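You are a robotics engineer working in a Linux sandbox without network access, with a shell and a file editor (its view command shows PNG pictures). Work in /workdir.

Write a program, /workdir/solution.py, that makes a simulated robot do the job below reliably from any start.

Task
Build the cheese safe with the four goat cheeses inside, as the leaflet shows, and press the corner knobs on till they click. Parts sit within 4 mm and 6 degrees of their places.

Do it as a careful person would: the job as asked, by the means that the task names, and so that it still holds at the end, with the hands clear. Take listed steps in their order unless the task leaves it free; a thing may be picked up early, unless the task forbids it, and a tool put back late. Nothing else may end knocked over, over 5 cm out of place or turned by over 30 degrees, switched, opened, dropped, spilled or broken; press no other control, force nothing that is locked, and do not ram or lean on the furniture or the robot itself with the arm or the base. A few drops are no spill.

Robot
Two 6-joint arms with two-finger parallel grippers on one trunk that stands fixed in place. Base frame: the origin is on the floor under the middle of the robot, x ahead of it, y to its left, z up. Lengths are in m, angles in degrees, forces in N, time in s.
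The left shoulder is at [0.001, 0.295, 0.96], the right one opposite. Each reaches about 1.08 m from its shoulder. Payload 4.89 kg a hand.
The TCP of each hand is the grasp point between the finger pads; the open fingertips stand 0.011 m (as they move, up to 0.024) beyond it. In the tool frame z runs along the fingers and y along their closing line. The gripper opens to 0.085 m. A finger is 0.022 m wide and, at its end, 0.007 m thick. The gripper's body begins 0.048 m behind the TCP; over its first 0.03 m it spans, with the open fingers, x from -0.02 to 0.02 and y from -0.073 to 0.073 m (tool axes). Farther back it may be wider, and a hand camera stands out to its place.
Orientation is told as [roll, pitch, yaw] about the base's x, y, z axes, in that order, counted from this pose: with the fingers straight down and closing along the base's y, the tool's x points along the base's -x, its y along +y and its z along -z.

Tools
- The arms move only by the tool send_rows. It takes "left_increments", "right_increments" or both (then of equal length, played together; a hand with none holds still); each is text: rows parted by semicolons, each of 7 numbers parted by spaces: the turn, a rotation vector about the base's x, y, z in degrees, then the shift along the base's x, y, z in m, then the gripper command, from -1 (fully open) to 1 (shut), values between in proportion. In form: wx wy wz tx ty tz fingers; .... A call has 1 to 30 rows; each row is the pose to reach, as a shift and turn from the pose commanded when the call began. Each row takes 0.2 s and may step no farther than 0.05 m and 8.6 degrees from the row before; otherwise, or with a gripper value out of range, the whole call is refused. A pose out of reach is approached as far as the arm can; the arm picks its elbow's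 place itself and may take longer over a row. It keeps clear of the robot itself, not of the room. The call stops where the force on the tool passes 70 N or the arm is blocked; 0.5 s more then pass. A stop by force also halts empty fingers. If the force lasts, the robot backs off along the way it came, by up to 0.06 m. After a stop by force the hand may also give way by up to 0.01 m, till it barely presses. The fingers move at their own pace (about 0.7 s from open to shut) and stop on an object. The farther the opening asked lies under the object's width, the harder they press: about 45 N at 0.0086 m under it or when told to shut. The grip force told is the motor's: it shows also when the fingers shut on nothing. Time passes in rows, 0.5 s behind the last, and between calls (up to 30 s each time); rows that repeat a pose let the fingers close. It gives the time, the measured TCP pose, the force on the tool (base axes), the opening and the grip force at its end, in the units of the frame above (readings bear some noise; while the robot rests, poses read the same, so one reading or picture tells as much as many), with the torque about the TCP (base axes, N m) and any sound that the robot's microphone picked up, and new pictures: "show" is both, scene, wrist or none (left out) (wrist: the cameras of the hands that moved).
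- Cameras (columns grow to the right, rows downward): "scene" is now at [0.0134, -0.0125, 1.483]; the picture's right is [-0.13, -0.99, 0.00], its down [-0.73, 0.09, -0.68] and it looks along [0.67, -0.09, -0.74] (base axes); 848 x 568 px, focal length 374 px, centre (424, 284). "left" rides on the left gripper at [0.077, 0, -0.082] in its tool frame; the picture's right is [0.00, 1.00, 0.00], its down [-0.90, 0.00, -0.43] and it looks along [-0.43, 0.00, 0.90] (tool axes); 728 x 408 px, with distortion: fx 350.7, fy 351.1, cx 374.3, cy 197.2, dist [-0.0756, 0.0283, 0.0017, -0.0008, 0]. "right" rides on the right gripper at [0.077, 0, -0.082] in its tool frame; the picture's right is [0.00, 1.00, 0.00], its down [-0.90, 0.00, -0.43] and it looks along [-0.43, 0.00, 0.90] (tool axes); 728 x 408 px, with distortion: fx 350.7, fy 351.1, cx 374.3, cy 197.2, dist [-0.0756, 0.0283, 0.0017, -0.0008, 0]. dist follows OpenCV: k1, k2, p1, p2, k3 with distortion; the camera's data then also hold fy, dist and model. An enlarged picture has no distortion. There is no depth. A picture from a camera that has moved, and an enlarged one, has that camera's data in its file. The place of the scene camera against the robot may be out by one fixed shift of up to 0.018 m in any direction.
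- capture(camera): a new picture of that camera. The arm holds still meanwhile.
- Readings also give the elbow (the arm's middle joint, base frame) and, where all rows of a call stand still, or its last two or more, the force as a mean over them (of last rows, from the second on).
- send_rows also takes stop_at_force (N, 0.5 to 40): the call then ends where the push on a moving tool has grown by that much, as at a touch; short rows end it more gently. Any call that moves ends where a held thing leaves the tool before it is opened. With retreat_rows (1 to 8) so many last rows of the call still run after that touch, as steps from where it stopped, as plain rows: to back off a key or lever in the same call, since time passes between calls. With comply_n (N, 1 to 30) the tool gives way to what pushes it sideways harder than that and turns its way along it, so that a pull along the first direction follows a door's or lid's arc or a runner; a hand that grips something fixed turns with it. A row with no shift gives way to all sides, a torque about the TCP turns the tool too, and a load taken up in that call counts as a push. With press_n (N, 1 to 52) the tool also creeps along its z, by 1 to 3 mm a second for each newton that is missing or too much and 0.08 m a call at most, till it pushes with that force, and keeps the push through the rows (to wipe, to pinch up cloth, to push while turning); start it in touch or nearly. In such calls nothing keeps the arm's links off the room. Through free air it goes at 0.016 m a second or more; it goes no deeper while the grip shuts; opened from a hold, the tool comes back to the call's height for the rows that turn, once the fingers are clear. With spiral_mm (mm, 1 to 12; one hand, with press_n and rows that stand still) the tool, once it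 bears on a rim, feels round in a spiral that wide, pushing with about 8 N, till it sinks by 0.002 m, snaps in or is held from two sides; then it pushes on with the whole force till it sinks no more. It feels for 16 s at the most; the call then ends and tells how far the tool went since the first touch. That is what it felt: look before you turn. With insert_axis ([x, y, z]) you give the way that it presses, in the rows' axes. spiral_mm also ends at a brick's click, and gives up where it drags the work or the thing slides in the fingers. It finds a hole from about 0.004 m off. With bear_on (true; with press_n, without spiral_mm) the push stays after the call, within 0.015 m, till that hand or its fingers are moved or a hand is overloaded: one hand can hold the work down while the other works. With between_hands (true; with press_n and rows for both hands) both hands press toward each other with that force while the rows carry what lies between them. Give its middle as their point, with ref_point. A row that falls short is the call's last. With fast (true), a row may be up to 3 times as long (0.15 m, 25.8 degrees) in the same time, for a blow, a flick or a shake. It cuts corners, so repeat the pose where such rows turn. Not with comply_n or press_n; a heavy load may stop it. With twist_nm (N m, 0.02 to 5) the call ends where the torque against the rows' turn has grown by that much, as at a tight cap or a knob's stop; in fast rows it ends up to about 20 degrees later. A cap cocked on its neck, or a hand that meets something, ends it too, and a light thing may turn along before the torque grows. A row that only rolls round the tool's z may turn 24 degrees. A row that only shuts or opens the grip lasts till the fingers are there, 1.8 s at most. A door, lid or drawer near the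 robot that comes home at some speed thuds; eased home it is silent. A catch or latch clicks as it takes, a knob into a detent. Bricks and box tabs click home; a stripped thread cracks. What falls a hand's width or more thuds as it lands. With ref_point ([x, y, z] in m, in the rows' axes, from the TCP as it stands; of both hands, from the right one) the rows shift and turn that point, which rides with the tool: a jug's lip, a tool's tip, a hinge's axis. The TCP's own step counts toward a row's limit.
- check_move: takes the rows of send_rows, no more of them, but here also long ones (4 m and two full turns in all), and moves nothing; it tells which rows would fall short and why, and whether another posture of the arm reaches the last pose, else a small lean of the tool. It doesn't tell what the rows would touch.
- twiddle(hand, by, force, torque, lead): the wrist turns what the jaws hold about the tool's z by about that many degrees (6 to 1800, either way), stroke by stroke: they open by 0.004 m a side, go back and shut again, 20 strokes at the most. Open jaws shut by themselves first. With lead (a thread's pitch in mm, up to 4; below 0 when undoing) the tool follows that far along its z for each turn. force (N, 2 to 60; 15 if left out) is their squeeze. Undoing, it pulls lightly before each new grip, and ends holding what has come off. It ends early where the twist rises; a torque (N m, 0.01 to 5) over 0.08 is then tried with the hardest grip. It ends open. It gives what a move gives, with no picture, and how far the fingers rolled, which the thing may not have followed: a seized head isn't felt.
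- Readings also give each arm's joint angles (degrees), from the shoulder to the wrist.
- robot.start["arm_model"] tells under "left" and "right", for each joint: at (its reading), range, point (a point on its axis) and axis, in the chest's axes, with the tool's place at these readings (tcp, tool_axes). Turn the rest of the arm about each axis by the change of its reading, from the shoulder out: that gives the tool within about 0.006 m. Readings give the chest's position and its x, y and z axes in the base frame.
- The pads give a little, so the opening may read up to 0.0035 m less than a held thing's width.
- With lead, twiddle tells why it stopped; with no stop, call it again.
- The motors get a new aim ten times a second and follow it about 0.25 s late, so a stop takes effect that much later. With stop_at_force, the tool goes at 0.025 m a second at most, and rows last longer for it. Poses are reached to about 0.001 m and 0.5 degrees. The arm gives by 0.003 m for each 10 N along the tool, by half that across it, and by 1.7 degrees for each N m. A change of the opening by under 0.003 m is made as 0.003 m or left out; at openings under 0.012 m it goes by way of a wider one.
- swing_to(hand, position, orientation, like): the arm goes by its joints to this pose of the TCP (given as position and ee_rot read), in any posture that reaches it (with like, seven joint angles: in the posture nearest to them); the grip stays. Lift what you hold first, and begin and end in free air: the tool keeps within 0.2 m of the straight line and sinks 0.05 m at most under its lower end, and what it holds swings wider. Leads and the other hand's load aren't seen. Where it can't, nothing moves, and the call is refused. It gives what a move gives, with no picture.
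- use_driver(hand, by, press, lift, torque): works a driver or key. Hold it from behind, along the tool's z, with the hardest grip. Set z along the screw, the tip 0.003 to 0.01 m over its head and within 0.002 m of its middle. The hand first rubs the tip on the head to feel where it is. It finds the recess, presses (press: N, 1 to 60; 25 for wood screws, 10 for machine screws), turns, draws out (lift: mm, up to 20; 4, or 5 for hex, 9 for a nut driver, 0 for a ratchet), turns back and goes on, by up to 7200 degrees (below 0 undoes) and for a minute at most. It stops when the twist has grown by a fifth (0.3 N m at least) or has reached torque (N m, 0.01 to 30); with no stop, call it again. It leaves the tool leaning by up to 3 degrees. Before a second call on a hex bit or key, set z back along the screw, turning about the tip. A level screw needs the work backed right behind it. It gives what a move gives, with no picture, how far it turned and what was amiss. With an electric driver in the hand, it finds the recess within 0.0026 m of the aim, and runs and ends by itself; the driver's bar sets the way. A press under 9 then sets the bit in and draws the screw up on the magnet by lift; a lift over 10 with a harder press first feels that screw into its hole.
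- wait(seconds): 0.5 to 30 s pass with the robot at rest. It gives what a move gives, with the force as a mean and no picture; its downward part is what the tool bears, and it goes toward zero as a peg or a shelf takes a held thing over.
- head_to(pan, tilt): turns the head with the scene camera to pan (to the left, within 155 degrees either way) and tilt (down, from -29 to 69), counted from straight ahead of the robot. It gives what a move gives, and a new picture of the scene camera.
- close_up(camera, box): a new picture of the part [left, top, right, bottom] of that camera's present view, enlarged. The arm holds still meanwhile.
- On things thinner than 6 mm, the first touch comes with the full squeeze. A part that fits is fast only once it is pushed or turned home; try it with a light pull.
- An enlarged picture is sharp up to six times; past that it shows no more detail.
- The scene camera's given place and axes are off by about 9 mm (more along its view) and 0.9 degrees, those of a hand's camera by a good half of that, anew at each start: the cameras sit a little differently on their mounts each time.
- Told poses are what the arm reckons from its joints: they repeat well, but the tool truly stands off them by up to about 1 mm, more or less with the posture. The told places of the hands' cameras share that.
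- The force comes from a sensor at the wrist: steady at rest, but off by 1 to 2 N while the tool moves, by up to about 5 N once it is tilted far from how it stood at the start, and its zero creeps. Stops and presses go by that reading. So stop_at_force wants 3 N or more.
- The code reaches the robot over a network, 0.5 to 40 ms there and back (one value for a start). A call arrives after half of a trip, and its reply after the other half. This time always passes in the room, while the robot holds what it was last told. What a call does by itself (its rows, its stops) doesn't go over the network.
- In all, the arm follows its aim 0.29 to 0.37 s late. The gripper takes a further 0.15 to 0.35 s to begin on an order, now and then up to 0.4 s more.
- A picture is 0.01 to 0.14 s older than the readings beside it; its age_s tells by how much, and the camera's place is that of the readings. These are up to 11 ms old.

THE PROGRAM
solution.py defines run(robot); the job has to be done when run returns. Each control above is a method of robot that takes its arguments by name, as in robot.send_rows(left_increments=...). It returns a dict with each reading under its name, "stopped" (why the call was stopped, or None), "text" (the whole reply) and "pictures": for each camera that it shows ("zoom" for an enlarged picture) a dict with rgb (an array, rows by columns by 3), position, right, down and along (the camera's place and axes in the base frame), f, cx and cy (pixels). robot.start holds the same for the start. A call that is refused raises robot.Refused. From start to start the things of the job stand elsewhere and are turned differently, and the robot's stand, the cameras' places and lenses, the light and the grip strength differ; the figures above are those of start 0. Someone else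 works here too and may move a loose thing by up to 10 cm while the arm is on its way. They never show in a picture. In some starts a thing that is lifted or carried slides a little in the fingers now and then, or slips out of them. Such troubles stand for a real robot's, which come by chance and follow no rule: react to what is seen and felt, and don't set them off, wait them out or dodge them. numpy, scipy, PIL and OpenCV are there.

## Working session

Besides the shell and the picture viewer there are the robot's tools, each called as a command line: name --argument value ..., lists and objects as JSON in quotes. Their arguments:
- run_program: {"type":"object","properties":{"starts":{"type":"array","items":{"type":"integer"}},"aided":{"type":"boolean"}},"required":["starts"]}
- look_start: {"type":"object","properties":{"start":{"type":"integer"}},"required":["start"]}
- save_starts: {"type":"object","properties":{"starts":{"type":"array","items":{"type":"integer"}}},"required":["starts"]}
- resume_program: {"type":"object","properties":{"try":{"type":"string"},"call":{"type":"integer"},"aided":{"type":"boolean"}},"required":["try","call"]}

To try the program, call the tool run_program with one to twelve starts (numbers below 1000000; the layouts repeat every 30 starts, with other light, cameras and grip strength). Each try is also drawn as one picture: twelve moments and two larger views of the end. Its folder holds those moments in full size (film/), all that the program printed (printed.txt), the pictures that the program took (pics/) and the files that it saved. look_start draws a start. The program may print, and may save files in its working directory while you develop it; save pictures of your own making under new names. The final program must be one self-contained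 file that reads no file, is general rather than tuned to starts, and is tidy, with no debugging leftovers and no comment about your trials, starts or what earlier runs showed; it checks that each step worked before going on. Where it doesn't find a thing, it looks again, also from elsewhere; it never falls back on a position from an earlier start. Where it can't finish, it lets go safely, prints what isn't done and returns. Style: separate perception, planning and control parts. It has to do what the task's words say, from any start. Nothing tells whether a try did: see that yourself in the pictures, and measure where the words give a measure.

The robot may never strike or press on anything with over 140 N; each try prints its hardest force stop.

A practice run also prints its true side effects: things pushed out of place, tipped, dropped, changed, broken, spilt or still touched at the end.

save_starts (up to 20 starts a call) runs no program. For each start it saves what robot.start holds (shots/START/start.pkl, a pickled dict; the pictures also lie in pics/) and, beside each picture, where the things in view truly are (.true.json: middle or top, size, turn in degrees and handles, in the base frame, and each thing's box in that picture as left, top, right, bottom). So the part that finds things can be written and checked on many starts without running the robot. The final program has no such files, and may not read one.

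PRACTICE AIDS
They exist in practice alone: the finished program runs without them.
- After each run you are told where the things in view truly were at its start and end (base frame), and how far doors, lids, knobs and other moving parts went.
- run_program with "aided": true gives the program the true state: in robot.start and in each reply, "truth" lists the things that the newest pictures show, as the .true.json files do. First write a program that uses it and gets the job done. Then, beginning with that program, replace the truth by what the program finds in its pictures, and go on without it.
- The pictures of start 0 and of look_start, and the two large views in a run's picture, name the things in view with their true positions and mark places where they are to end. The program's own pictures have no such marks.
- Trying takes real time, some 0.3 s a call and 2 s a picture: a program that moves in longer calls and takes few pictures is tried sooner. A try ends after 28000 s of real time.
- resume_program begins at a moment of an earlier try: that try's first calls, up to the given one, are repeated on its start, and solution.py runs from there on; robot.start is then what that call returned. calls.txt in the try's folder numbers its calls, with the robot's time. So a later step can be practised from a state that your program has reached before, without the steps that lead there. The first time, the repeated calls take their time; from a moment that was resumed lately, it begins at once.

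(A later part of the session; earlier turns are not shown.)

```bash
cd /workdir; cat src/38_world.py src/40_plan.py
```

```text
@dataclass(eq=False)
class Part:
    kind: Kind
    pose: np.ndarray


@functools.lru_cache(maxsize=None)
def skeleton(posts, roofed):
    """The floor with the posts in the given slots, and perhaps the roof: what the safe is measured by."""
    pieces = [POST.shape.moved(POST.slots[slot]) for slot in posts]
    return sum(pieces + [ROOF.shape.moved(ROOF.slots[0])] * roofed, FLOOR.shape)


class World:
    """What is known of the table: the board, the safe so far, and the parts that are still loose."""

    BOARD_THICKNESS = 0.012
    STRAY = 0.12  # how far around its last place a thing is looked for

    def __init__(self, board):
        self.set_board(board)
        self.built = []   # (kind, slot) of each part in the safe
        self.loose = []
        self.stands = []  # a Part for each stand, of the kind that it is for

    def set_board(self, board):
        """Takes the table as endless, and all behind the board as the leaflet's."""
        back = board.ys[1]
        table = block(1.5, 1.5, -0.1, -self.BOARD_THICKNESS)
        slab = box(board.xs, board.ys, (-0.1, 0))
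        leaflet = Solid([(x, back + y, z) for x in (-0.6, 0.6)
                         for y, z in ((0, 0), (0.05, 0.28), (0.3, 0.28), (0.3, 0))])
        self.board, self.floor = board, board.pose.copy()
        self.surroundings = (Shape([table, slab, leaflet]), board.pose)

    def free_slots(self, kind):
        return [slot for slot in range(len(kind.slots)) if (kind, slot) not in self.built]

    def loose_parts(self, kind):
        return [part for part in self.loose if part.kind is kind]

    def missing(self, kind):
        return len(self.free_slots(kind)) - len(self.loose_parts(kind))

    def lose(self, part):
        self.loose = [other for other in self.loose if other is not part]

    def unknown(self):
        """The room over the board in which a missing part may stand, as a list of bodies."""
        heights = [kind.height for kind in LEAFLET_STEPS if self.missing(kind)]
        return [(Shape([box(self.board.xs, self.board.ys, (0, max(heights)))]), self.board.pose)] if heights else []

    def levels(self, kind):
        """The heights over the board of the tops that a stray part may stand on."""
        tops = (FLOOR_TOP, RACK_TOP, ROOF_TOP - WALL_TOP) if self.free_slots(ROOF) else (ROOF_TOP,)
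        return (0.0, -self.BOARD_THICKNESS, *(() if kind.stand else tops))

    def skeleton(self):
        return skeleton(tuple(sorted(slot for kind, slot in self.built if kind is POST)), (ROOF, 0) in self.built)

    def contents(self):
        """The bodies in the safe that don't belong to its skeleton."""
        return [(kind.body, self.floor @ kind.slots[slot]) for kind, slot in self.built
                if kind not in (POST, ROOF)]

    def around(self, without=None):
        """The bodies around the safe, save for one part and the stand that it is in."""
        stands = [stand for stand in self.stands if without is None or distance(stand.pose, without.pose) > 0.02]
        return ([(part.kind.body, part.pose) for part in self.loose if part is not without]
                + [(stand.kind.stand, stand.pose) for stand in stands])

    def bodies(self, without=None):
        """All bodies on the board, save for a loose part or a (kind, slot) in the safe."""
        built = [(kind.body, self.floor @ kind.slots[slot]) for kind, slot in self.built if (kind, slot) != without]
        return [(FLOOR.body, self.floor), *built, *self.around(without if isinstance(without, Part) else None)]

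    def align(self, views):
        sights = [(self.skeleton(), self.floor, [*self.contents(), *self.around()]),
                  *((part.kind.shape, part.pose, self.bodies(part)) for part in self.loose)]
        for view in views:
            align(view, sights)

    def find(self, kind, count, views, area, witnesses, without=None):
        others = [(shape, pose) for shape, pose in self.bodies(without) if shape is not kind.stand]
        return find(kind, count, views, area, others, witnesses)

    def search(self, kind, views, levels=(0.0,), witnesses=2):
        """Adds the loose parts of a kind that are still missing, standing at one of these heights."""
        front, back = self.board.ys
        for level in levels:
            area = Area(self.board.pose @ shift(level * Z), self.board.xs, (front - 0.04, back + 0.06))
            for fit in self.find(kind, self.missing(kind), views, area, witnesses) if self.missing(kind) else ():
                self.loose.append(Part(kind, fit.pose))
                if kind.stand and all(distance(fit.pose, stand.pose) > 0.02 for stand in self.stands):
                    self.stands.append(Part(kind, fit.pose))

    def find_near(self, part, views):
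        area = Area(part.pose, (-self.STRAY, self.STRAY), (-self.STRAY, self.STRAY))
        return self.find(part.kind, 1, views, area, 1, part)

    def measure_loose(self, part, views):
        """Fits a loose part anew, also round about in case it was moved. If it is gone, it counts as missing."""
        fit = measure_surely(part.kind, part.pose, views, self.bodies(part))
        if fit.quality < 0.8:
            fit = max([fit, *self.find_near(part, views)], key=lambda fit: fit.quality)
        if fit.convincing and (part.kind is not FRONT or abs(yaw_of(inverse(part.pose) @ fit.pose)) < 60):
            part.pose = fit.pose
        else:
            self.lose(part)
        return fit

    def notice_moves(self, views, without):
        """Follows those other loose parts that the views show elsewhere now; tells whether there were any."""
        moved = False
        for part in self.loose:
            if part is without or part.kind.stand:
                continue
            fit = measure(part.kind, part.pose, views, self.bodies(part), 0.002)
            if fit.length > 4000 * part.kind.shape.radius and fit.quality < 0.45:
                found = self.find_near(part, views)
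                note("gone", part.kind.name, fit.quality, fit.length, [fit.quality for fit in found])
                if found and found[0].quality > 0.75:
                    part.pose, moved = found[0].pose, True
        return moved

    def read_label(self, views):
        """Turns the loose front panel the way that its label shows; tells whether the views show that."""
        for part in self.loose_parts(FRONT):
            poses = part.pose, part.pose @ turn(180 * Z)
            evidence = [label_evidence(pose, views, self.bodies(part)) for pose in poses]
            note("label", evidence)
            part.pose = poses[np.argmax(evidence)]
            return max(evidence) > 0.05
        return False

    def take_stock(self, kind, floor, views):
        """Checks the slots of a kind against the views. A part that is off its place counts as loose."""
        spread = (0.003, 0.003, 0.0015, 0.5, 0.5, 2 * bool(kind.symmetry))
        for slot, seat in enumerate(kind.slots):
            filled = (kind, slot) in self.built
            if not filled and not self.missing(kind):
                continue
            fit = fit_shape(kind.shape, floor @ seat, views, spread, self.bodies((kind, slot)),
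                            reaches=(0.006, 0.003, 0.0015, 0.001))
            note("placed", kind.name, fit, floor @ seat, slot)
            if fit.length < 3000 * kind.shape.radius or 0.4 < fit.quality < 0.7:
                continue
            rotation, vector = difference(floor @ seat, fit.pose)
            sits = fit.convincing and np.linalg.norm(vector) < 0.003 and np.linalg.norm(rotation) < 4
            self.built = [entry for entry in self.built if entry != (kind, slot)]
            if sits and (filled or kind is not KNOB):
                self.built.append((kind, slot))
            elif fit.convincing:
                self.loose.append(Part(kind, levelled(fit.pose)))

    def measure_safe(self, views, taken_up=None, held=()):
        """Fits the safe, also round about in case it was moved.

        The pose's slight tilt is the wrist's, and holds for these views alone.
        """

        def fitted(guess, doubt, reaches):
            moved = guess @ inverse(self.floor)
            others = [*((shape, moved @ pose) for shape, pose in self.contents()),
                      *self.around(taken_up), *held]
            return fit_shape(self.skeleton(), guess, views, (doubt, doubt, 0.0007, 0.25, 0.25, 250 * doubt), others,
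                             reaches=reaches)

        fit = fitted(self.floor, 0.002, (0.004, 0.002, 0.001))
        if fit.quality < 0.7:
            kind, level = (FLOOR, 0) if self.free_slots(ROOF) else (ROOF, WALL_TOP)
            area = Area(self.floor @ shift(level * Z), (-self.STRAY, self.STRAY), (-self.STRAY, self.STRAY))
            for _, pose in spot(kind, views, area, 5):
                quarter = 90 * (yaw_of(inverse(self.floor) @ pose) > 45)
                found = fitted(pose @ shift(-level * Z) @ turn(-quarter * Z), 0.006, (0.012, 0.006, 0.003, 0.001))
                if found.length > 300 and found.quality > max(fit.quality + 0.1, 0.7):
                    fit = found
        if fit.convincing:
            self.floor = levelled(fit.pose)
            self.floor[2, 3] = self.board.pose[2, 3]
        return fit


def measure_held(kind, grip, tool, views, others):
    """Fits the part in the hand, which may have slid along the pads or turned between them."""
    guess = tool @ inverse(grip)
    upward = guess[:3, 2]
    closing = unit(np.cross(upward, np.cross(tool[:3, 1], upward)))
    pads = frame(np.column_stack([np.cross(closing, upward), closing, upward]), apply(guess, kind.hold.height * Z))
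    twist = 0.5 if kind.symmetry else 0

    def fitted(along, down, swing):
        slid = pads @ shift((along, 0, -down)) @ turn(swing * Y) @ inverse(pads)
        return fit_shape(kind.shape, slid @ guess, views, (0.0012, 0.0005, 0.0008, 0.25, 0.6, twist), others,
                         axes=slid @ pads, reaches=(0.003, 0.0015, 0.001, 0.0006))

    firm = fitted(0, 0, 0)
    if firm.quality > 0.87:
        return firm
    starts = [*itertools.product((0,), (0, 0.004, 0.008, 0.012), (-6, -3, 0, 3, 6)),
              *itertools.product((-0.013, -0.008, -0.004, 0.004, 0.008, 0.013), (0, 0.005), (0,))]
    slipped = max((fitted(*start) for start in starts), key=lambda fit: fit.quality)
    return slipped if slipped.quality > firm.quality + 0.06 else firm


# ======================================================================================
# Planning
# ======================================================================================

ROW_SHIFT, ROW_TURN = 0.045, 8.2
HOVER = 0.012


def raised(pose, height):
    return shift(height * Z) @ pose


def at_height(pose, other):
    return raised(pose, other[2, 3] - pose[2, 3])


def backed_off(tool, length):
    return tool @ shift(-length * Z)


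def stand_off(kind):
    """How far behind its grasp the hand stops to look at a part."""
    return kind.height - kind.hold.height + kind.hold.depth + 0.035


def entry_height(kind):
    """How far above its place a part is brought through the open air."""
    return HOVER + (PIN_TOP - FLOOR_TOP if kind in (PANEL, FRONT) else kind.travel)


def leaning(spin, lean):
    """The tool turned about the upright, with its fingers leaning away from the camera's side."""
    return turn(spin * Z) @ turn(-lean * Y) @ DOWN


@functools.lru_cache(maxsize=None)
def grips(kind):
    """The tool's poses in the part's frame, by spin and lean, and the leans."""
    hold = kind.hold
    leans = np.arange(hold.leans[0], hold.leans[1] + 1, 5)
    drops = hold.depth * np.cos(np.radians(leans)) + FINGER_HALF_WIDTH * np.abs(np.sin(np.radians(leans)))
    heights = np.maximum(hold.height, hold.lowest + drops)
    return np.array([[backed_off(raised(leaning(spin, lean), height), fingertip(hold.width) - hold.depth)
                      for lean, height in zip(leans, heights)]
                     for spin in np.arange(0, 360, hold.step)]), leans


class Kinematics:
    """The arm's joints for poses of the tool, in the posture that it starts in."""

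    LINK_RADIUS = 0.05

    def __init__(self, start, side):
        model = start["arm_model"][side]
        points = np.array(model["point"]) + start["chest position"]
        sideways = np.array(model["axis"][1])
        tcp = np.array(model["tcp"]) + start["chest position"]
        forward = np.array(model["axis"][6])
        self.shoulder = np.array([*points[0, :2], points[1, 2]])
        self.offset = (points[5] - self.shoulder) @ sideways
        self.span = sum(np.linalg.norm(np.cross(points[b] - points[a], sideways)) for a, b in ((1, 3), (3, 4)))
        self.tool = (tcp - points[5]) @ forward
        self.wrist = np.linalg.norm(tcp - self.tool * forward - points[5])
        self.roll_limit = model["range"][6][1] - 5

    def solve(self, tools):
        """For each pose: the reach to spare, the tool's spin with its turns counted, and points in the arm."""
        axes = tools[..., :3, :3]
        centre = tools[..., :3, 3] - self.tool * axes[..., 2]
        x, y, _ = np.moveaxis(centre - self.shoulder, -1, 0)
        heading = np.arctan2(y, x) - np.arcsin(np.clip(self.offset / np.hypot(x, y), -1, 1))
        sideways = np.stack([-np.sin(heading), np.cos(heading), 0 * heading], axis=-1)
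        ahead = unit(np.cross(axes[..., 2], sideways))
        bend = centre - self.wrist * ahead
        forearm = bend - self.offset * sideways
        roll = np.degrees(np.arctan2((axes[..., 1] * ahead).sum(-1), -(axes[..., 0] * ahead).sum(-1)))
        spare = self.span - np.linalg.norm(forearm - self.shoulder, axis=-1)
        joints = [centre + 0.07 * axes[..., 2], centre, bend, forearm, (2 * forearm + self.shoulder) / 3]
        links = [a + share * (b - a) for a, b in zip(joints, joints[1:]) for share in (0, 0.33, 0.67)]
        return (np.where(np.abs(roll) < self.roll_limit, spare, -1), np.degrees(heading) - roll,
                np.stack(links, axis=-2))

    def coordinates(self, tool):
        """Position, lean (a level rotation vector) and spin; straight lines in these suit the wrist."""
        upward = -tool[:3, 2]
        lean = unit(np.cross(Z, upward)) * angle_between(Z, upward)
        spin = yaw_of(turn(-lean) @ tool @ DOWN)
        spin += 360 * np.round((self.solve(tool)[1] - spin) / 360)
        return np.array([*tool[:3, 3], *lean[:2], spin])

    @staticmethod
    def poses(coordinates):
        poses = np.tile(np.eye(4), (len(coordinates), 1, 1))
        poses[:, :3, :3] = (Rotation.from_rotvec(coordinates[:, 3:] * (1, 1, 0), degrees=True)
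                            * Rotation.from_rotvec(coordinates[:, 3:] * Z, degrees=True)).as_matrix()
        poses[:, :3, 3] = coordinates[:, :3]
        return poses @ DOWN


class Obstacles:
    """Bodies to keep clear of, with their faces in the base frame."""

    def __init__(self, bodies):
        self.solids = []
        for shape, pose in bodies:
            for solid in shape.solids:
                normals = solid.planes[:, :3] @ pose[:3, :3].T
                corners = apply(pose, solid.corners)
                self.solids.append((normals, solid.planes[:, 3] - normals @ pose[:3, 3],
                                    corners.min(axis=0), corners.max(axis=0)))

    def gaps(self, points, far):
        """How far each point is from the nearest body, up to far."""
        flat = points.reshape(-1, 3)
        gaps = np.full(len(flat), far)
        columns = flat.T.copy()
        for normals, offsets, low, high in self.solids:
            near = np.flatnonzero(columns[2] < high[2] + far)
            for axis in (0, 1):
                values = columns[axis, near]
                near = near[(values > low[axis] - far) & (values < high[axis] + far)]
            gaps[near] = np.minimum(gaps[near], (flat[near] @ normals.T + offsets).max(axis=1))
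        return gaps.reshape(points.shape[:-1])


@dataclass
class Job:
    """One part to be put into one slot."""

    part: Part
    slot: int
    grip: np.ndarray  # the tool in the part's frame
    seat: np.ndarray  # the part in the floor's frame

    @property
    def kind(self):
        return self.part.kind

    def hover(self, floor):
        """The tool's pose from which the camera sees both the part and its place."""
        above = raised(floor @ self.seat @ self.grip, entry_height(self.kind))
        return shift(-self.kind.aside * unit(above[:3, 0] * (X + Y))) @ above


@dataclass
class Route:
    line: np.ndarray  # its corners, in the coordinates of Kinematics
    rows: list        # the tool's poses
    cost: float


class Planner:
    """Chooses grasps, viewpoints and routes that the arm reaches without touching anything."""

    SPARE_REACH = 0.006
    IMPOSSIBLE = 1e4

    def __init__(self, kinematics, world):
        self.kinematics = kinematics
        self.world = world

    def obstacles(self, without=None, extra=()):
        return Obstacles([self.world.surroundings, *self.world.bodies(without), *extra])

    def lift(self, part):
        """How far a part has to be raised to get clear of the safe, its stand or the board."""
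        kind, place = part.kind, apply(inverse(self.world.floor), part.pose[:3, 3])
        if np.abs(place[:2]).max() < FLOOR.half_width:
            return max(0, kind.slots[0][2, 3] + entry_height(kind) - place[2] - 0.003)
        return max(0, HOVER + (kind.stand.corners[:, 2].max() if kind.stand else 0) - place[2])

    def clearance(self, tools, skin, obstacles, far=0.025):
        """The least gap of the skin (points in the tool's frame) and the arm; -1 where out of reach."""
        spare, _, links = self.kinematics.solve(tools)
        reached = spare > self.SPARE_REACH
        points = skin @ tools[reached, :3, :3].swapaxes(-1, -2) + tools[reached, None, :3, 3]
        radius = self.kinematics.LINK_RADIUS
        gaps = np.full(spare.shape, -1.0)
        gaps[reached] = np.minimum(obstacles.gaps(points, far).min(axis=-1),
                                   obstacles.gaps(links[reached], far + radius).min(axis=-1) - radius)
        return gaps

    def grip_costs(self, kind, pose, rise, obstacles):
        """How bad each grip is for a part that stands at the pose and is lifted or lowered by rise."""
        tools = pose @ grips(kind)[0]
        stages = [tools, *(backed_off(tools, length) for length in (0.008, 0.025, stand_off(kind))),
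                  raised(tools, rise)]
        spare = np.min([self.kinematics.solve(stage)[0] for stage in stages], axis=0)
        costs = np.where(spare > self.SPARE_REACH, 1500 * np.maximum(0.03 - spare, 0), self.IMPOSSIBLE)
        for stage, wanted in zip(stages, (0.002, 0.008, 0.008, 0.016)):
            possible = costs < self.IMPOSSIBLE
            gaps = self.clearance(stage[possible], hand(kind.hold.opening).skin, obstacles, 0.016)
            costs[possible] += np.where(gaps > 0.002, 2000 * np.maximum(wanted - gaps, 0), self.IMPOSSIBLE)
        return costs, self.kinematics.solve(tools)[1]

    def jobs(self, kind, here):
        """Ways to put a loose part of this kind into a free slot, the best first.

        Parts are shared out so that the last slot can still be filled when the others are.
        """
        world, (tools, leans) = self.world, grips(kind)
        parts, slots = world.loose_parts(kind), world.free_slots(kind)
        picks = [self.grip_costs(kind, part.pose, self.lift(part), self.obstacles()) for part in parts]
        places = [self.grip_costs(kind, world.floor @ kind.slots[slot], entry_height(kind), self.obstacles(
            extra=[(kind.body, world.floor @ kind.slots[other]) for other in slots])) for slot in slots]
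        turns = np.arange(0, 360, kind.symmetry or kind.hold.step)
        spin_now = self.kinematics.solve(here)[1]
        totals = np.empty((len(parts), len(slots), len(turns), *tools.shape[:2]))
        for i, j, k in np.ndindex(totals.shape[:3]):
            pick_cost, pick_spin = picks[i]
            place_cost, place_spin = (np.roll(values, -round(turns[k] / kind.hold.step), axis=0)
                                      for values in places[j])
            totals[i, j, k] = (pick_cost + place_cost + np.abs(leans) + 0.3 * np.abs(place_spin - pick_spin)
                               + 0.05 * np.abs(pick_spin - spin_now))
        shared = np.full(totals.shape[:2], 500.0)
        shared[linear_sum_assignment(np.minimum(totals.min(axis=(2, 3, 4)), self.IMPOSSIBLE))] = 0
        shared += 600 * np.array([[distance(part.pose, world.floor)] for part in parts])
        totals += shared[:, :, None, None, None]
        offered = set()
        for flat in np.argsort(totals, axis=None)[:np.sum(totals < self.IMPOSSIBLE)]:
            i, j, k, spin, lean = np.unravel_index(flat, totals.shape)
            manner = i, spin * kind.hold.step // 60
            if manner not in offered:
                offered.add(manner)
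                note("job", kind.name, slots[j], turns[k], spin * kind.hold.step, leans[lean], totals.flat[flat])
                yield totals.flat[flat], Job(parts[i], slots[j], tools[spin, lean],
                                             kind.slots[slots[j]] @ turn(turns[k] * Z))

    def choose(self, kind, here):
        """The best job, counting the way to its slot, or None."""
        options = []
        for count, (cost, job) in enumerate(self.jobs(kind, here)):
            if count >= 20 or len(options) >= 3 or any(total < cost + 60 for total, _ in options):
                break
            lifted = raised(job.part.pose @ job.grip, self.lift(job.part))
            route = self.carry_route(job, lifted, job.hover(self.world.floor))
            if route:
                options.append((cost + 2 * route.cost, job))
                note("option", route.cost, len(route.rows))
        return min(options, key=lambda option: option[0])[1] if options else None

    def carry_route(self, job, start, goal):
        body = apply(inverse(job.grip), job.kind.body.skin)
        obstacles = self.obstacles(job.part, [(job.kind.stand, stand.pose) for stand in self.world.stands
                                              if stand.kind is job.kind])
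        return self.route(start, goal, np.vstack([hand(job.kind.hold.width).skin, body]), obstacles,
                          inverse(job.grip)[:3, 3])

    def viewpoint(self, target, heading, lean, obstacles):
        """A pose high over the target with the camera on it, at about that heading and lean; or None."""
        swings, tilts, heights = np.array(list(itertools.product(
            np.arange(-180, 180, 15), np.arange(-20, 41, 10), (0.3, 0.27, 0.24)))).T
        tools = np.array([leaning(heading + swing, tilt) for swing, tilt in zip(swings, tilts)])
        cameras, sights = tools[:, :3, :3] @ CAMERA_PLACE, tools[:, :3, :3] @ turn(-17 * Y)[:3, 2]
        tools[:, :3, 3] = target - cameras + sights * ((heights + cameras[:, 2]) / sights[:, 2])[:, None]
        gaps = self.clearance(tools, hand(FULL_OPENING).skin, obstacles)
        usable = (gaps > 0.02) & (self.kinematics.solve(tools)[0] > 0.015)
        costs = 0.3 * np.abs(swings) + np.abs(tilts - lean) - 300 * heights + self.IMPOSSIBLE * ~usable
        return tools[np.argmin(costs)] if usable.any() else None

    @staticmethod
    def detours(start, goal, count):
        """Lines of six corners from start to goal: straight, over the top, and round about."""
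        upward, way = np.eye(6)[2], goal - start
        lines = [[start] * 3 + [goal] * 3]
        for top in max(start[2], goal[2]) + np.arange(0, 0.25, 0.02):
            above = start + (top - start[2]) * upward, goal + (top - goal[2]) * upward
            for share in (0, 0.2, 0.4, 0.6):
                climb = above[0] + share * (above[1] - above[0])
                lines.append([start, climb + (start[2] - top) * upward, climb, above[1], goal, goal])
        generator = np.random.default_rng(0)
        rises = generator.uniform(0, 0.16, (count, 2, 1)) * generator.integers(0, 2, (count, 2, 1))
        vias = start + np.sort(generator.uniform(-0.3, 1.3, (count, 2))).clip(0, 1)[..., None] * way
        vias[..., :2] += generator.normal(0, 0.05, (count, 1, 2)) + generator.normal(0, 0.025, (count, 2, 2))
        vias[..., 2] += 0.18 * generator.uniform(0, 1, (count, 1)) ** 2
        vias[::2, 0, 2] = start[2] + rises[::2, 0, 0]
        ends = np.array([start, goal]) + rises * upward
        return np.array(lines + [[start, first, *via, last, goal] for (first, last), via in zip(ends, vias)])

    def efforts(self, lines, load):
        """The rows that each line takes. They count more where a load (a point in the tool's frame)
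        is high up, or could fall off the table."""
        legs = np.diff(lines, axis=1)
        rows = np.ceil(np.maximum(np.linalg.norm(legs[..., :3], axis=2) / ROW_SHIFT,
                                  np.linalg.norm(legs[..., 3:], axis=2) / ROW_TURN) - 0.01)
        rows += 0.7 * (rows > 0)
        if load is not None:
            board, places = self.world.board, self.kinematics.poses(lines.reshape(-1, 6)) @ (*load, 1)
            _, across, height = apply(inverse(board.pose), places[:, :3]).T
            risks = (25 * height + 150 * np.maximum(board.ys[0] + 0.04 - across, 0)).reshape(lines.shape[:2])
            rows *= 1 + (risks[:, 1:] + risks[:, :-1]) / 2
        return rows.sum(axis=1)

    def route(self, start, goal, skin, obstacles, load=None):
        """A quick way from start to goal with room to spare, or None."""
        kinematics = self.kinematics
        ends = kinematics.coordinates(start), kinematics.coordinates(goal)
        end_gaps = self.clearance(np.array([start, goal]), skin, obstacles)

        def room(samples):
            gaps = self.clearance(kinematics.poses(samples), skin, obstacles)
            unavoidable = np.minimum(*(gap + 0.25 * np.linalg.norm(samples[:, :3] - end[:3], axis=1)
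                                       for gap, end in zip(end_gaps, ends)))
            return np.min(gaps[gaps < unavoidable - 0.001], initial=0.025)

        def improved(best, lines):
            for effort, line in sorted(zip(self.efforts(lines, load), lines), key=lambda pair: pair[0]):
                if best and effort > best.cost:
                    break
                rows = to_rows(line)
                steps = np.arange(0.25, len(rows) - 0.99, 0.25)
                samples = np.column_stack([np.interp(steps, np.arange(len(rows)), column) for column in rows.T])
                for stride in (7, 1):
                    least = room(samples[stride // 2::stride])
                    cost = effort + 1000 * (0.025 - least)
                    if least < 0.005 or best and cost > best.cost:
                        break
                else:
                    best = Route(line, list(kinematics.poses(rows[1:])), cost)
            return best

        best = improved(None, self.detours(*ends, 200)) or improved(None, self.detours(*ends, 1000))
        generator = np.random.default_rng(0)
        for _ in range(6 if best and load is not None else 0):
            best = improved(best, variations(best.line, generator))
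        return best


def variations(line, generator, count=40):
    """Lines like this one, with some of the inner corners moved a little or toward a neighbour."""
    lines = np.tile(line, (count, 1, 1))
    lines[:, 1:-1, :3] += generator.normal(0, 0.015, (count, 4, 3)) * generator.integers(0, 2, (count, 4, 1))
    for other in lines:
        corner = generator.integers(1, 5)
        other[corner] += min(generator.uniform(0, 2), 1) * (other[corner + generator.choice((-1, 1))] - other[corner])
    return lines


def to_rows(line):
    """Cuts a line of corners into rows; the arm waits a row at each sharp corner so as not to cut it."""
    rows, previous = [line[0]], np.zeros(3)
    for start, end in zip(line, line[1:]):
        step = end - start
        size = max(np.linalg.norm(step[:3]) / ROW_SHIFT, np.linalg.norm(step[3:]) / ROW_TURN)
        if size < 0.01:
            continue
        if previous.any() and angle_between(previous, step[:3]) > 35:
            rows.append(start)
        rows += list(np.linspace(start, end, int(np.ceil(size)) + 1)[1:])
        previous = step[:3]
    return np.array(rows + [line[-1]] * (len(rows) == 1))
```

```bash
cd /workdir; cat src/50_arm.py src/60_build.py
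```

```text
# ======================================================================================
# Control
# ======================================================================================

class Mishap(Exception):
    """A step went wrong; the text says how."""


def steps(start, goal, length=0.049):
    """The poses of a straight move, no farther apart than a row may be."""
    rotation, vector = difference(start, goal)
    count = int(np.ceil(max(np.linalg.norm(vector) / length, np.linalg.norm(rotation) / 8.5, 0.5)))
    return [displaced(start, rotation * share, vector * share) for share in np.arange(1, count + 1) / count]


def nearest_on(line, pose):
    """The pose on a line of poses that is nearest to this one."""
    options = []
    for start, end in zip(line, line[1:]):
        rotation, vector = difference(start, end)
        share = np.clip((pose - start)[:3, 3] @ vector / max(vector @ vector, 1e-12), 0, 1)
        options.append(displaced(start, share * rotation, share * vector))
    return min(options, key=lambda option: distance(option, pose))


class Arm:
    """One arm with its gripper and its camera."""

    CALL_ROWS = 30

    def __init__(self, robot, side):
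        self.robot = robot
        self.side = side
        self.readings = robot.start
        self.aim = self.pose  # the commanded pose, which rows count from
        self.opening = FULL_OPENING
        self.mount = np.eye(4)
        self.strength = 45.0  # the full grip's force
        self.sounds = collections.Counter()

    def reading(self, name):
        return self.readings[f"{self.side}_{name}"]

    @property
    def pose(self):
        rotation = Rotation.from_euler("xyz", self.reading("ee_rot"), degrees=True)
        return frame(rotation.as_matrix(), self.reading("position")) @ DOWN

    @property
    def width(self):
        return self.reading("gripper_width")

    def holds(self, kind, force=1.0):
        return abs(self.width - kind.hold.width) < 0.003 and self.reading("gripper_force") > force

    def play(self, *poses, **options):
        """Moves through the poses, and tells whether that went without a stop."""
        rows = [row for a, b in zip([self.aim, *poses], poses) for row in steps(a, b)]
        fingers_command = 1 - 2 * self.opening / FULL_OPENING
        start = self.aim
        for first in range(0, len(rows), self.CALL_ROWS):
            batch = rows[first:first + self.CALL_ROWS]
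            text = ";".join(" ".join(f"{value:.5f}" for value in np.r_[(*difference(start, row), fingers_command)])
                            for row in batch)
            self.readings = self.robot.send_rows(**{f"{self.side}_increments": text}, **options)
            for heard in re.findall(r"heard:(.*)", self.readings["text"]):
                self.sounds.update(re.findall(r"\w+", heard.replace("click", "snap")))
            if self.readings["stopped"]:
                self._reckon_aim(nearest_on([start, *batch], self.pose))
                return False
            start = batch[-1]
        self._reckon_aim(start)
        return True

    def _reckon_aim(self, expected):
        """The joints stick a little, so small misses are taken over only in part."""
        rotation, vector = difference(expected, self.pose)
        share = 0.25 if np.linalg.norm(vector) < 0.003 and np.linalg.norm(rotation) < 1.5 else 1
        self.aim = displaced(expected, share * rotation, share * vector)

    def move(self, *poses):
        """Moves through the poses, in what should be free air."""
        for way in (poses, poses[-1:]):
            if not self.play(*way):
                raise Mishap(f"the arm was {self.readings['stopped']}")
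            if distance(self.pose, poses[-1]) < 0.003:
                return
        raise Mishap("the arm fell short of its aim")

    def push_down(self, goal, force):
        """Goes over the goal and down to it and beyond, until something bears that force."""
        self.play(at_height(goal, self.aim), raised(goal, -0.005 - 0.0008 * force), stop_at_force=force)
        return self.pose[2, 3] - goal[2, 3]

    def set_opening(self, opening):
        self.opening = opening
        self.play(self.aim)

    def grip(self, kind):
        """Closes the fingers on a part, gently if it is soft, and tells whether they hold it."""
        hold = kind.hold
        if hold.squeeze is None:
            self.set_opening(0.0)
            self.strength = max(self.reading("gripper_force"), 15.0)
        else:
            self.set_opening(hold.width - max(0.0022, 0.0006 + 0.0095 * hold.squeeze / self.strength))
            for _ in range(4):
                before = self.width
                if self.play(self.aim) and abs(self.width - before) < 0.0005:
                    break
        return self.holds(kind, force=2.5)

    def look(self):
        picture = self.robot.capture(camera=self.side)["pictures"][self.side]
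        return View({**picture, "position": apply(self.pose, CAMERA_PLACE)}, self.mount,
                    [(fingers(round(self.width, 3)), self.pose)])


class Builder:
    """Carries out the leaflet's steps, and checks each."""

    PARKED = shift((0.45, 0.35, 1.1)) @ DOWN
    # Places along the board, with the camera's heading and lean, from which it is overlooked.
    STATIONS = ((0.03, 30, 10), (0.4, 45, 20), (0.28, 60, 10), (0.12, 135, 0), (-0.15, 165, 0), (-0.31, 105, 0),
                (-0.3, 45, 10))
    MORE_STATIONS = ((-0.1, 20, 10), (0.2, 10, 10), (0, 90, 0), (-0.4, 90, 0))
    SEARCH_ORDER = (ROOF, RACK, CHEESE, FRONT, PANEL, POST, KNOB)
    # For each new look at a part that hasn't gone in: where around its place it is tried.
    PROBES = (((0, 0),), ((0, 0), (1.5, 0), (-1.5, 0), (0, 1.5), (0, -1.5)),
              ((0, 0), (1.7, 1.7), (-1.7, -1.7), (1.7, -1.7), (-1.7, 1.7), (3, 0), (-3, 0), (0, 3), (0, -3)),
              ((0, 0),))
    PATIENCE = 8  # mishaps with one kind of part

    def __init__(self, robot):
        self.robot = robot
        self.arm = Arm(robot, "right")
        self.kinematics = Kinematics(robot.start, "right")
        self.world = self.planner = None
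        self.job = None  # the job whose part is between the fingers
        self.knob_presses = {}  # for each slot, the tool on its knob's top, in the floor's frame

    def build(self):
        Arm(self.robot, "left").move(self.PARKED)
        self.survey()
        for kind in LEAFLET_STEPS:
            self.fill(kind)
        self.review(KNOB)
        self.fill(KNOB)
        self.secure_knobs()

    def unfinished(self):
        """The parts that aren't in their places, in words."""
        counts = [(kind, len(self.world.free_slots(kind) if self.world else kind.slots)) for kind in LEAFLET_STEPS]
        return ", ".join(f"{count} x {kind.name}" for kind, count in counts if count)

    def fill(self, kind):
        """Puts in all the parts of one kind."""
        mishaps = 0
        while self.world.free_slots(kind):
            note("checkpoint", self)
            try:
                self.pick(kind)
                self.place(self.job)
            except Mishap as mishap:
                mishaps += 1
                self.let_go()
                if mishaps > self.PATIENCE:
                    raise
                print(f"Trying again: {mishap}.")
                note("mishap", str(mishap))
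                self.review(kind)

    # ---- Looking ----

    def find_work(self):
        """The board, roughly, from the head's camera."""
        for direction in (None, (0, 45), (-30, 45), (30, 45)):
            reply = (self.robot.capture(camera="scene") if direction is None
                     else self.robot.head_to(pan=direction[0], tilt=direction[1]))
            view = View(reply["pictures"]["scene"])
            floor = find_floor(view)
            if floor is not None:
                return find_board([view], floor)
        raise Mishap("the safe's floor wasn't found")

    def travel(self, goal, opening, obstacles):
        route = self.planner.route(self.arm.aim, goal, hand(max(opening, self.arm.opening)).skin, obstacles)
        if route is None:
            raise Mishap("there is no free way for the hand")
        self.arm.opening = opening
        self.arm.move(*route.rows)

    def overlook(self, along, heading, lean):
        """A view of the board at this place along it, from above whatever is missing and may stand there."""
        board, obstacles = self.world.board, self.planner.obstacles(extra=self.world.unknown())
        goal = self.planner.viewpoint(apply(board.pose, along * X), yaw_of(board.pose) + heading, lean, obstacles)
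        if goal is None:
            raise Mishap("the board can't be overlooked")
        self.travel(goal, FULL_OPENING, obstacles)
        return self.arm.look()

    def calibrate(self, views):
        """Measures the safe's floor, and by it the true place of the hand's camera."""
        for view in views:
            floor = find_floor(view)
            if floor is not None:
                fit = calibrate(FLOOR.shape, floor, views)
                self.arm.mount = views[0].mount
                note("mount", self.arm.mount, fit)
                if fit.convincing:
                    return levelled(fit.pose)
        raise Mishap("the safe's floor couldn't be measured from near by")

    def survey(self):
        """Finds the board, the safe's floor and all the parts."""
        self.world = world = World(self.find_work())
        self.planner = Planner(self.kinematics, world)
        views = [self.overlook(*station) for station in self.STATIONS]
        world.set_board(find_board(views, self.calibrate(views)))
        for station in (*self.MORE_STATIONS, None):
            for kind in self.SEARCH_ORDER:
                if kind in (ROOF, POST):
                    world.align(views)
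                world.search(kind, views)
            if world.read_label(views) and not world.unknown() or station is None:
                break
            views.append(self.overlook(*station))
        note("surveyed", world)

    def look_for(self, kind):
        """Finds the missing parts of a kind, from the nearest stations first."""
        world = self.world
        along = apply(inverse(world.board.pose), self.arm.pose[:3, 3])[0]
        stations = sorted(self.STATIONS + self.MORE_STATIONS, key=lambda station: abs(station[0] - along))
        views = []
        for count, station in enumerate(stations, 1):
            views.append(self.overlook(*station))
            world.align(views[-1:])
            if count % 2 == 0 or count == len(stations):
                world.search(kind, views, world.levels(kind), 2 if count < len(stations) else 1)
            if not world.missing(kind) and (kind is not FRONT or world.read_label(views)):
                return
        raise Mishap(f"a {kind.name} isn't to be found")

    def review(self, kind):
        """Looks from above at where the safe stands, and at which parts of this kind are in it."""
        for heading in (60, 120, 15):
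            along = apply(inverse(self.world.board.pose), self.world.floor[:3, 3])[0]
            views = [self.overlook(along, heading, 0)]
            fit = self.world.measure_safe(views)
            if fit.convincing:
                self.world.take_stock(kind, fit.pose, views)
                return
        raise Mishap("the safe isn't to be found")

    # ---- Taking a part ----

    def pick(self, kind):
        """Closes the fingers on a loose part of this kind, and makes it the job in hand."""
        arm, world = self.arm, self.world
        for _ in range(8):
            if world.missing(kind):
                self.look_for(kind)
            job = self.planner.choose(kind, arm.aim)
            if job is None:
                raise Mishap(f"no {kind.name} can be reached")
            expected = job.part.pose
            self.travel(backed_off(expected @ job.grip, stand_off(kind)), kind.hold.opening, self.planner.obstacles())
            views = [arm.look()]
            fit = world.measure_loose(job.part, views)
            note("loose", kind.name, fit, expected)
            as_planned = distance(expected, fit.pose) < 0.006 and abs(yaw_of(inverse(expected) @ fit.pose)) < 8
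            if not world.notice_moves(views, job.part) and fit.convincing and as_planned:
                if self.grasp(job):
                    self.job = job
                    return
                self.release(kind, backed_off(fit.pose @ job.grip, stand_off(kind)))
                fit = world.measure_loose(job.part, [arm.look()])
                note("loose", kind.name, fit, expected)
        raise Mishap(f"no {kind.name} could be taken")

    def grasp(self, job):
        """Goes down round the part and closes the fingers; tells whether they hold it."""
        arm, kind = self.arm, job.kind
        grasp = job.part.pose @ job.grip
        if not arm.play(backed_off(grasp, stand_off(kind) - 0.02), grasp, stop_at_force=4):
            return False
        if not arm.grip(kind):
            return False
        rotation, vector = difference(np.eye(4), inverse(grasp) @ arm.pose)
        job.grip = job.grip @ displaced(np.eye(4), rotation * Y, vector * (X + Z))
        return True

    def release(self, kind, goal=None):
        """Opens the fingers and draws the hand back along them."""
        arm = self.arm
        arm.opening, self.job = kind.hold.opening, None
        arm.move(arm.aim, *steps(arm.aim, backed_off(arm.aim, stand_off(kind)) if goal is None else goal, 0.025))

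    def let_go(self):
        """Frees the hand; a part that it still holds is set down where it came from."""
        arm, job = self.arm, self.job
        if job is None:
            return
        if not arm.holds(job.kind):
            self.job = None
            self.world.lose(job.part)
            arm.set_opening(job.kind.hold.opening)
            return
        back = job.part.pose @ job.grip
        try:
            self.carry(job, raised(back, self.planner.lift(job.part)))
            self.lower(job, back, self.planner.lift(job.part) - HOVER, self.PROBES[1])
        except Mishap:
            arm.push_down(at_height(arm.aim, back), 3)
            self.world.lose(job.part)
        self.release(job.kind)

    # ---- Putting it in ----

    def place(self, job):
        """Carries the part in hand to its slot, puts it in, and checks that it sits there."""
        arm, world, kind = self.arm, self.world, job.kind
        self.carry(job, job.hover(world.floor))
        arm.sounds["snap"], finish = 0, self.click_on if kind is KNOB else self.press_home
        for probes in self.PROBES:
            seated = self.line_up(job)
            if self.lower(job, seated, kind.travel, probes if kind.travel else probes[:1]) and finish(job, seated):
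                break
            arm.move(*steps(arm.aim, raised(seated, entry_height(kind)), 0.01), job.hover(world.floor))
        else:
            raise Mishap(f"the {kind.name} doesn't go in")
        world.lose(job.part)
        world.built.append((kind, job.slot))
        self.release(kind)
        views = [arm.look()]
        fit = world.measure_safe(views)
        world.take_stock(kind, fit.pose if fit.convincing else world.floor, views)
        if (kind, job.slot) not in world.built:
            raise Mishap(f"the {kind.name} didn't stay in its place")

    def carry(self, job, goal):
        """Lifts the part clear of what it stands in, and takes it to the goal."""
        arm = self.arm
        for _ in range(3):
            stands_at = arm.aim @ inverse(job.grip)
            lifted = raised(arm.aim, self.planner.lift(Part(job.kind, stands_at)))
            route = self.planner.carry_route(job, lifted, goal)
            if route is None:
                raise Mishap(f"there is no free way for the {job.kind.name}")
            if arm.play(*steps(arm.aim, lifted, 0.008), lifted, *route.rows, goal):
                return
            self.check_grip(job, arm.look())
        raise Mishap(f"the arm was {arm.readings['stopped']}")

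    def check_grip(self, job, view):
        """Makes sure that the part is still in the hand, and measures how it sits there."""
        if not self.arm.holds(job.kind):
            raise Mishap(f"the {job.kind.name} has slipped out of the fingers")
        tool = self.arm.pose
        fit = measure_held(job.kind, job.grip, tool, [view], self.world.bodies(job.part))
        note("held", job, fit, tool, self.world)
        if fit.convincing:
            job.grip = inverse(fit.pose) @ tool

    def line_up(self, job):
        """Holds the part over its place by what the camera shows of both. Returns the tool's pose at the seat."""
        arm, world = self.arm, self.world
        for _ in range(4):
            view = arm.look()
            self.check_grip(job, view)
            safe = world.measure_safe([view], job.part, [(job.kind.body, arm.pose @ inverse(job.grip))])
            note("safe", safe, job, arm.pose)
            if safe.quality < 0.5:
                raise Mishap("the safe isn't where it was")
            hover = job.hover(safe.pose)
            rotation, vector = difference(arm.pose, hover)
            if np.linalg.norm(vector) < 0.005 and np.linalg.norm(rotation) < 2:
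                break
            self.carry(job, hover)
        return safe.pose @ job.seat @ job.grip

    def lower(self, job, seated, travel, probes):
        """Lowers the part at each probe (mm aside) in turn; tells whether it got past the rim of its place."""
        arm, kind = self.arm, job.kind
        if np.linalg.norm((arm.aim - seated)[:2, 3]) > 0.01:
            arm.move(at_height(seated, arm.aim))
        for probe in probes:
            gap = arm.push_down(shift(self.world.floor[:3, :2] @ probe / 1000) @ seated, kind.force)
            note("gap", kind.name, probe, gap)
            if not arm.holds(kind):
                raise Mishap(f"the {kind.name} has slipped out of the fingers")
            if gap < max(travel - 0.004, 0.0025):
                return True
            arm.move(raised(arm.aim, 0.006))
        return False

    def press_home(self, job, seated):
        """Presses the part on where it stands proud, and tells whether it is at its seat."""
        arm, kind = self.arm, job.kind
        gap = arm.pose[2, 3] - seated[2, 3]
        if kind.travel and gap > 0.0015:
            gap = arm.push_down(at_height(arm.aim, seated), kind.press)
            note("pressed", kind.name, gap)
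        return gap < 0.0025

    def click_on(self, job, seated):
        """Makes a knob click. Where the fingers slid on it first, their shut tips press it on."""
        arm = self.arm
        if not arm.sounds["snap"] and arm.pose[2, 3] - seated[2, 3] > 0.0035:
            return False
        top = apply(self.world.floor @ job.seat, KNOB.height * Z)
        on_top = backed_off(frame(arm.aim[:3, :3], top), fingertip(0.0))
        self.knob_presses[job.slot] = inverse(self.world.floor) @ on_top
        if not arm.sounds["snap"]:
            self.world.lose(job.part)
            self.release(KNOB, raised(on_top, HOVER))
            arm.set_opening(0.0)
            self.press_knob(on_top)
        return True

    def press_knob(self, on_top):
        gap = self.arm.push_down(on_top, KNOB.press)
        note("pressed from above", gap, self.arm.sounds)
        if not self.arm.sounds["snap"] and gap > 0.002:
            self.arm.move(backed_off(self.arm.aim, 0.03))
            raise Mishap("the knob doesn't click")

    def secure_knobs(self):
        """Presses all the knobs once more if one was heard to come loose."""
        if not self.arm.sounds.pop("pop", 0):
            return
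        for press in self.knob_presses.values():
            on_top = self.world.floor @ press
            self.travel(raised(on_top, 2 * HOVER), 0.0, self.planner.obstacles())
            self.arm.sounds["snap"] = 0
            self.press_knob(on_top)
            self.arm.move(raised(on_top, 4 * HOVER))


def run(robot):
    builder = Builder(robot)
    try:
        builder.build()
    except Mishap as mishap:
        print(f"Stopped because {mishap}. Not in place: {builder.unfinished() or 'nothing that is known of'}.")
    else:
        print("The cheese safe is built.")
```

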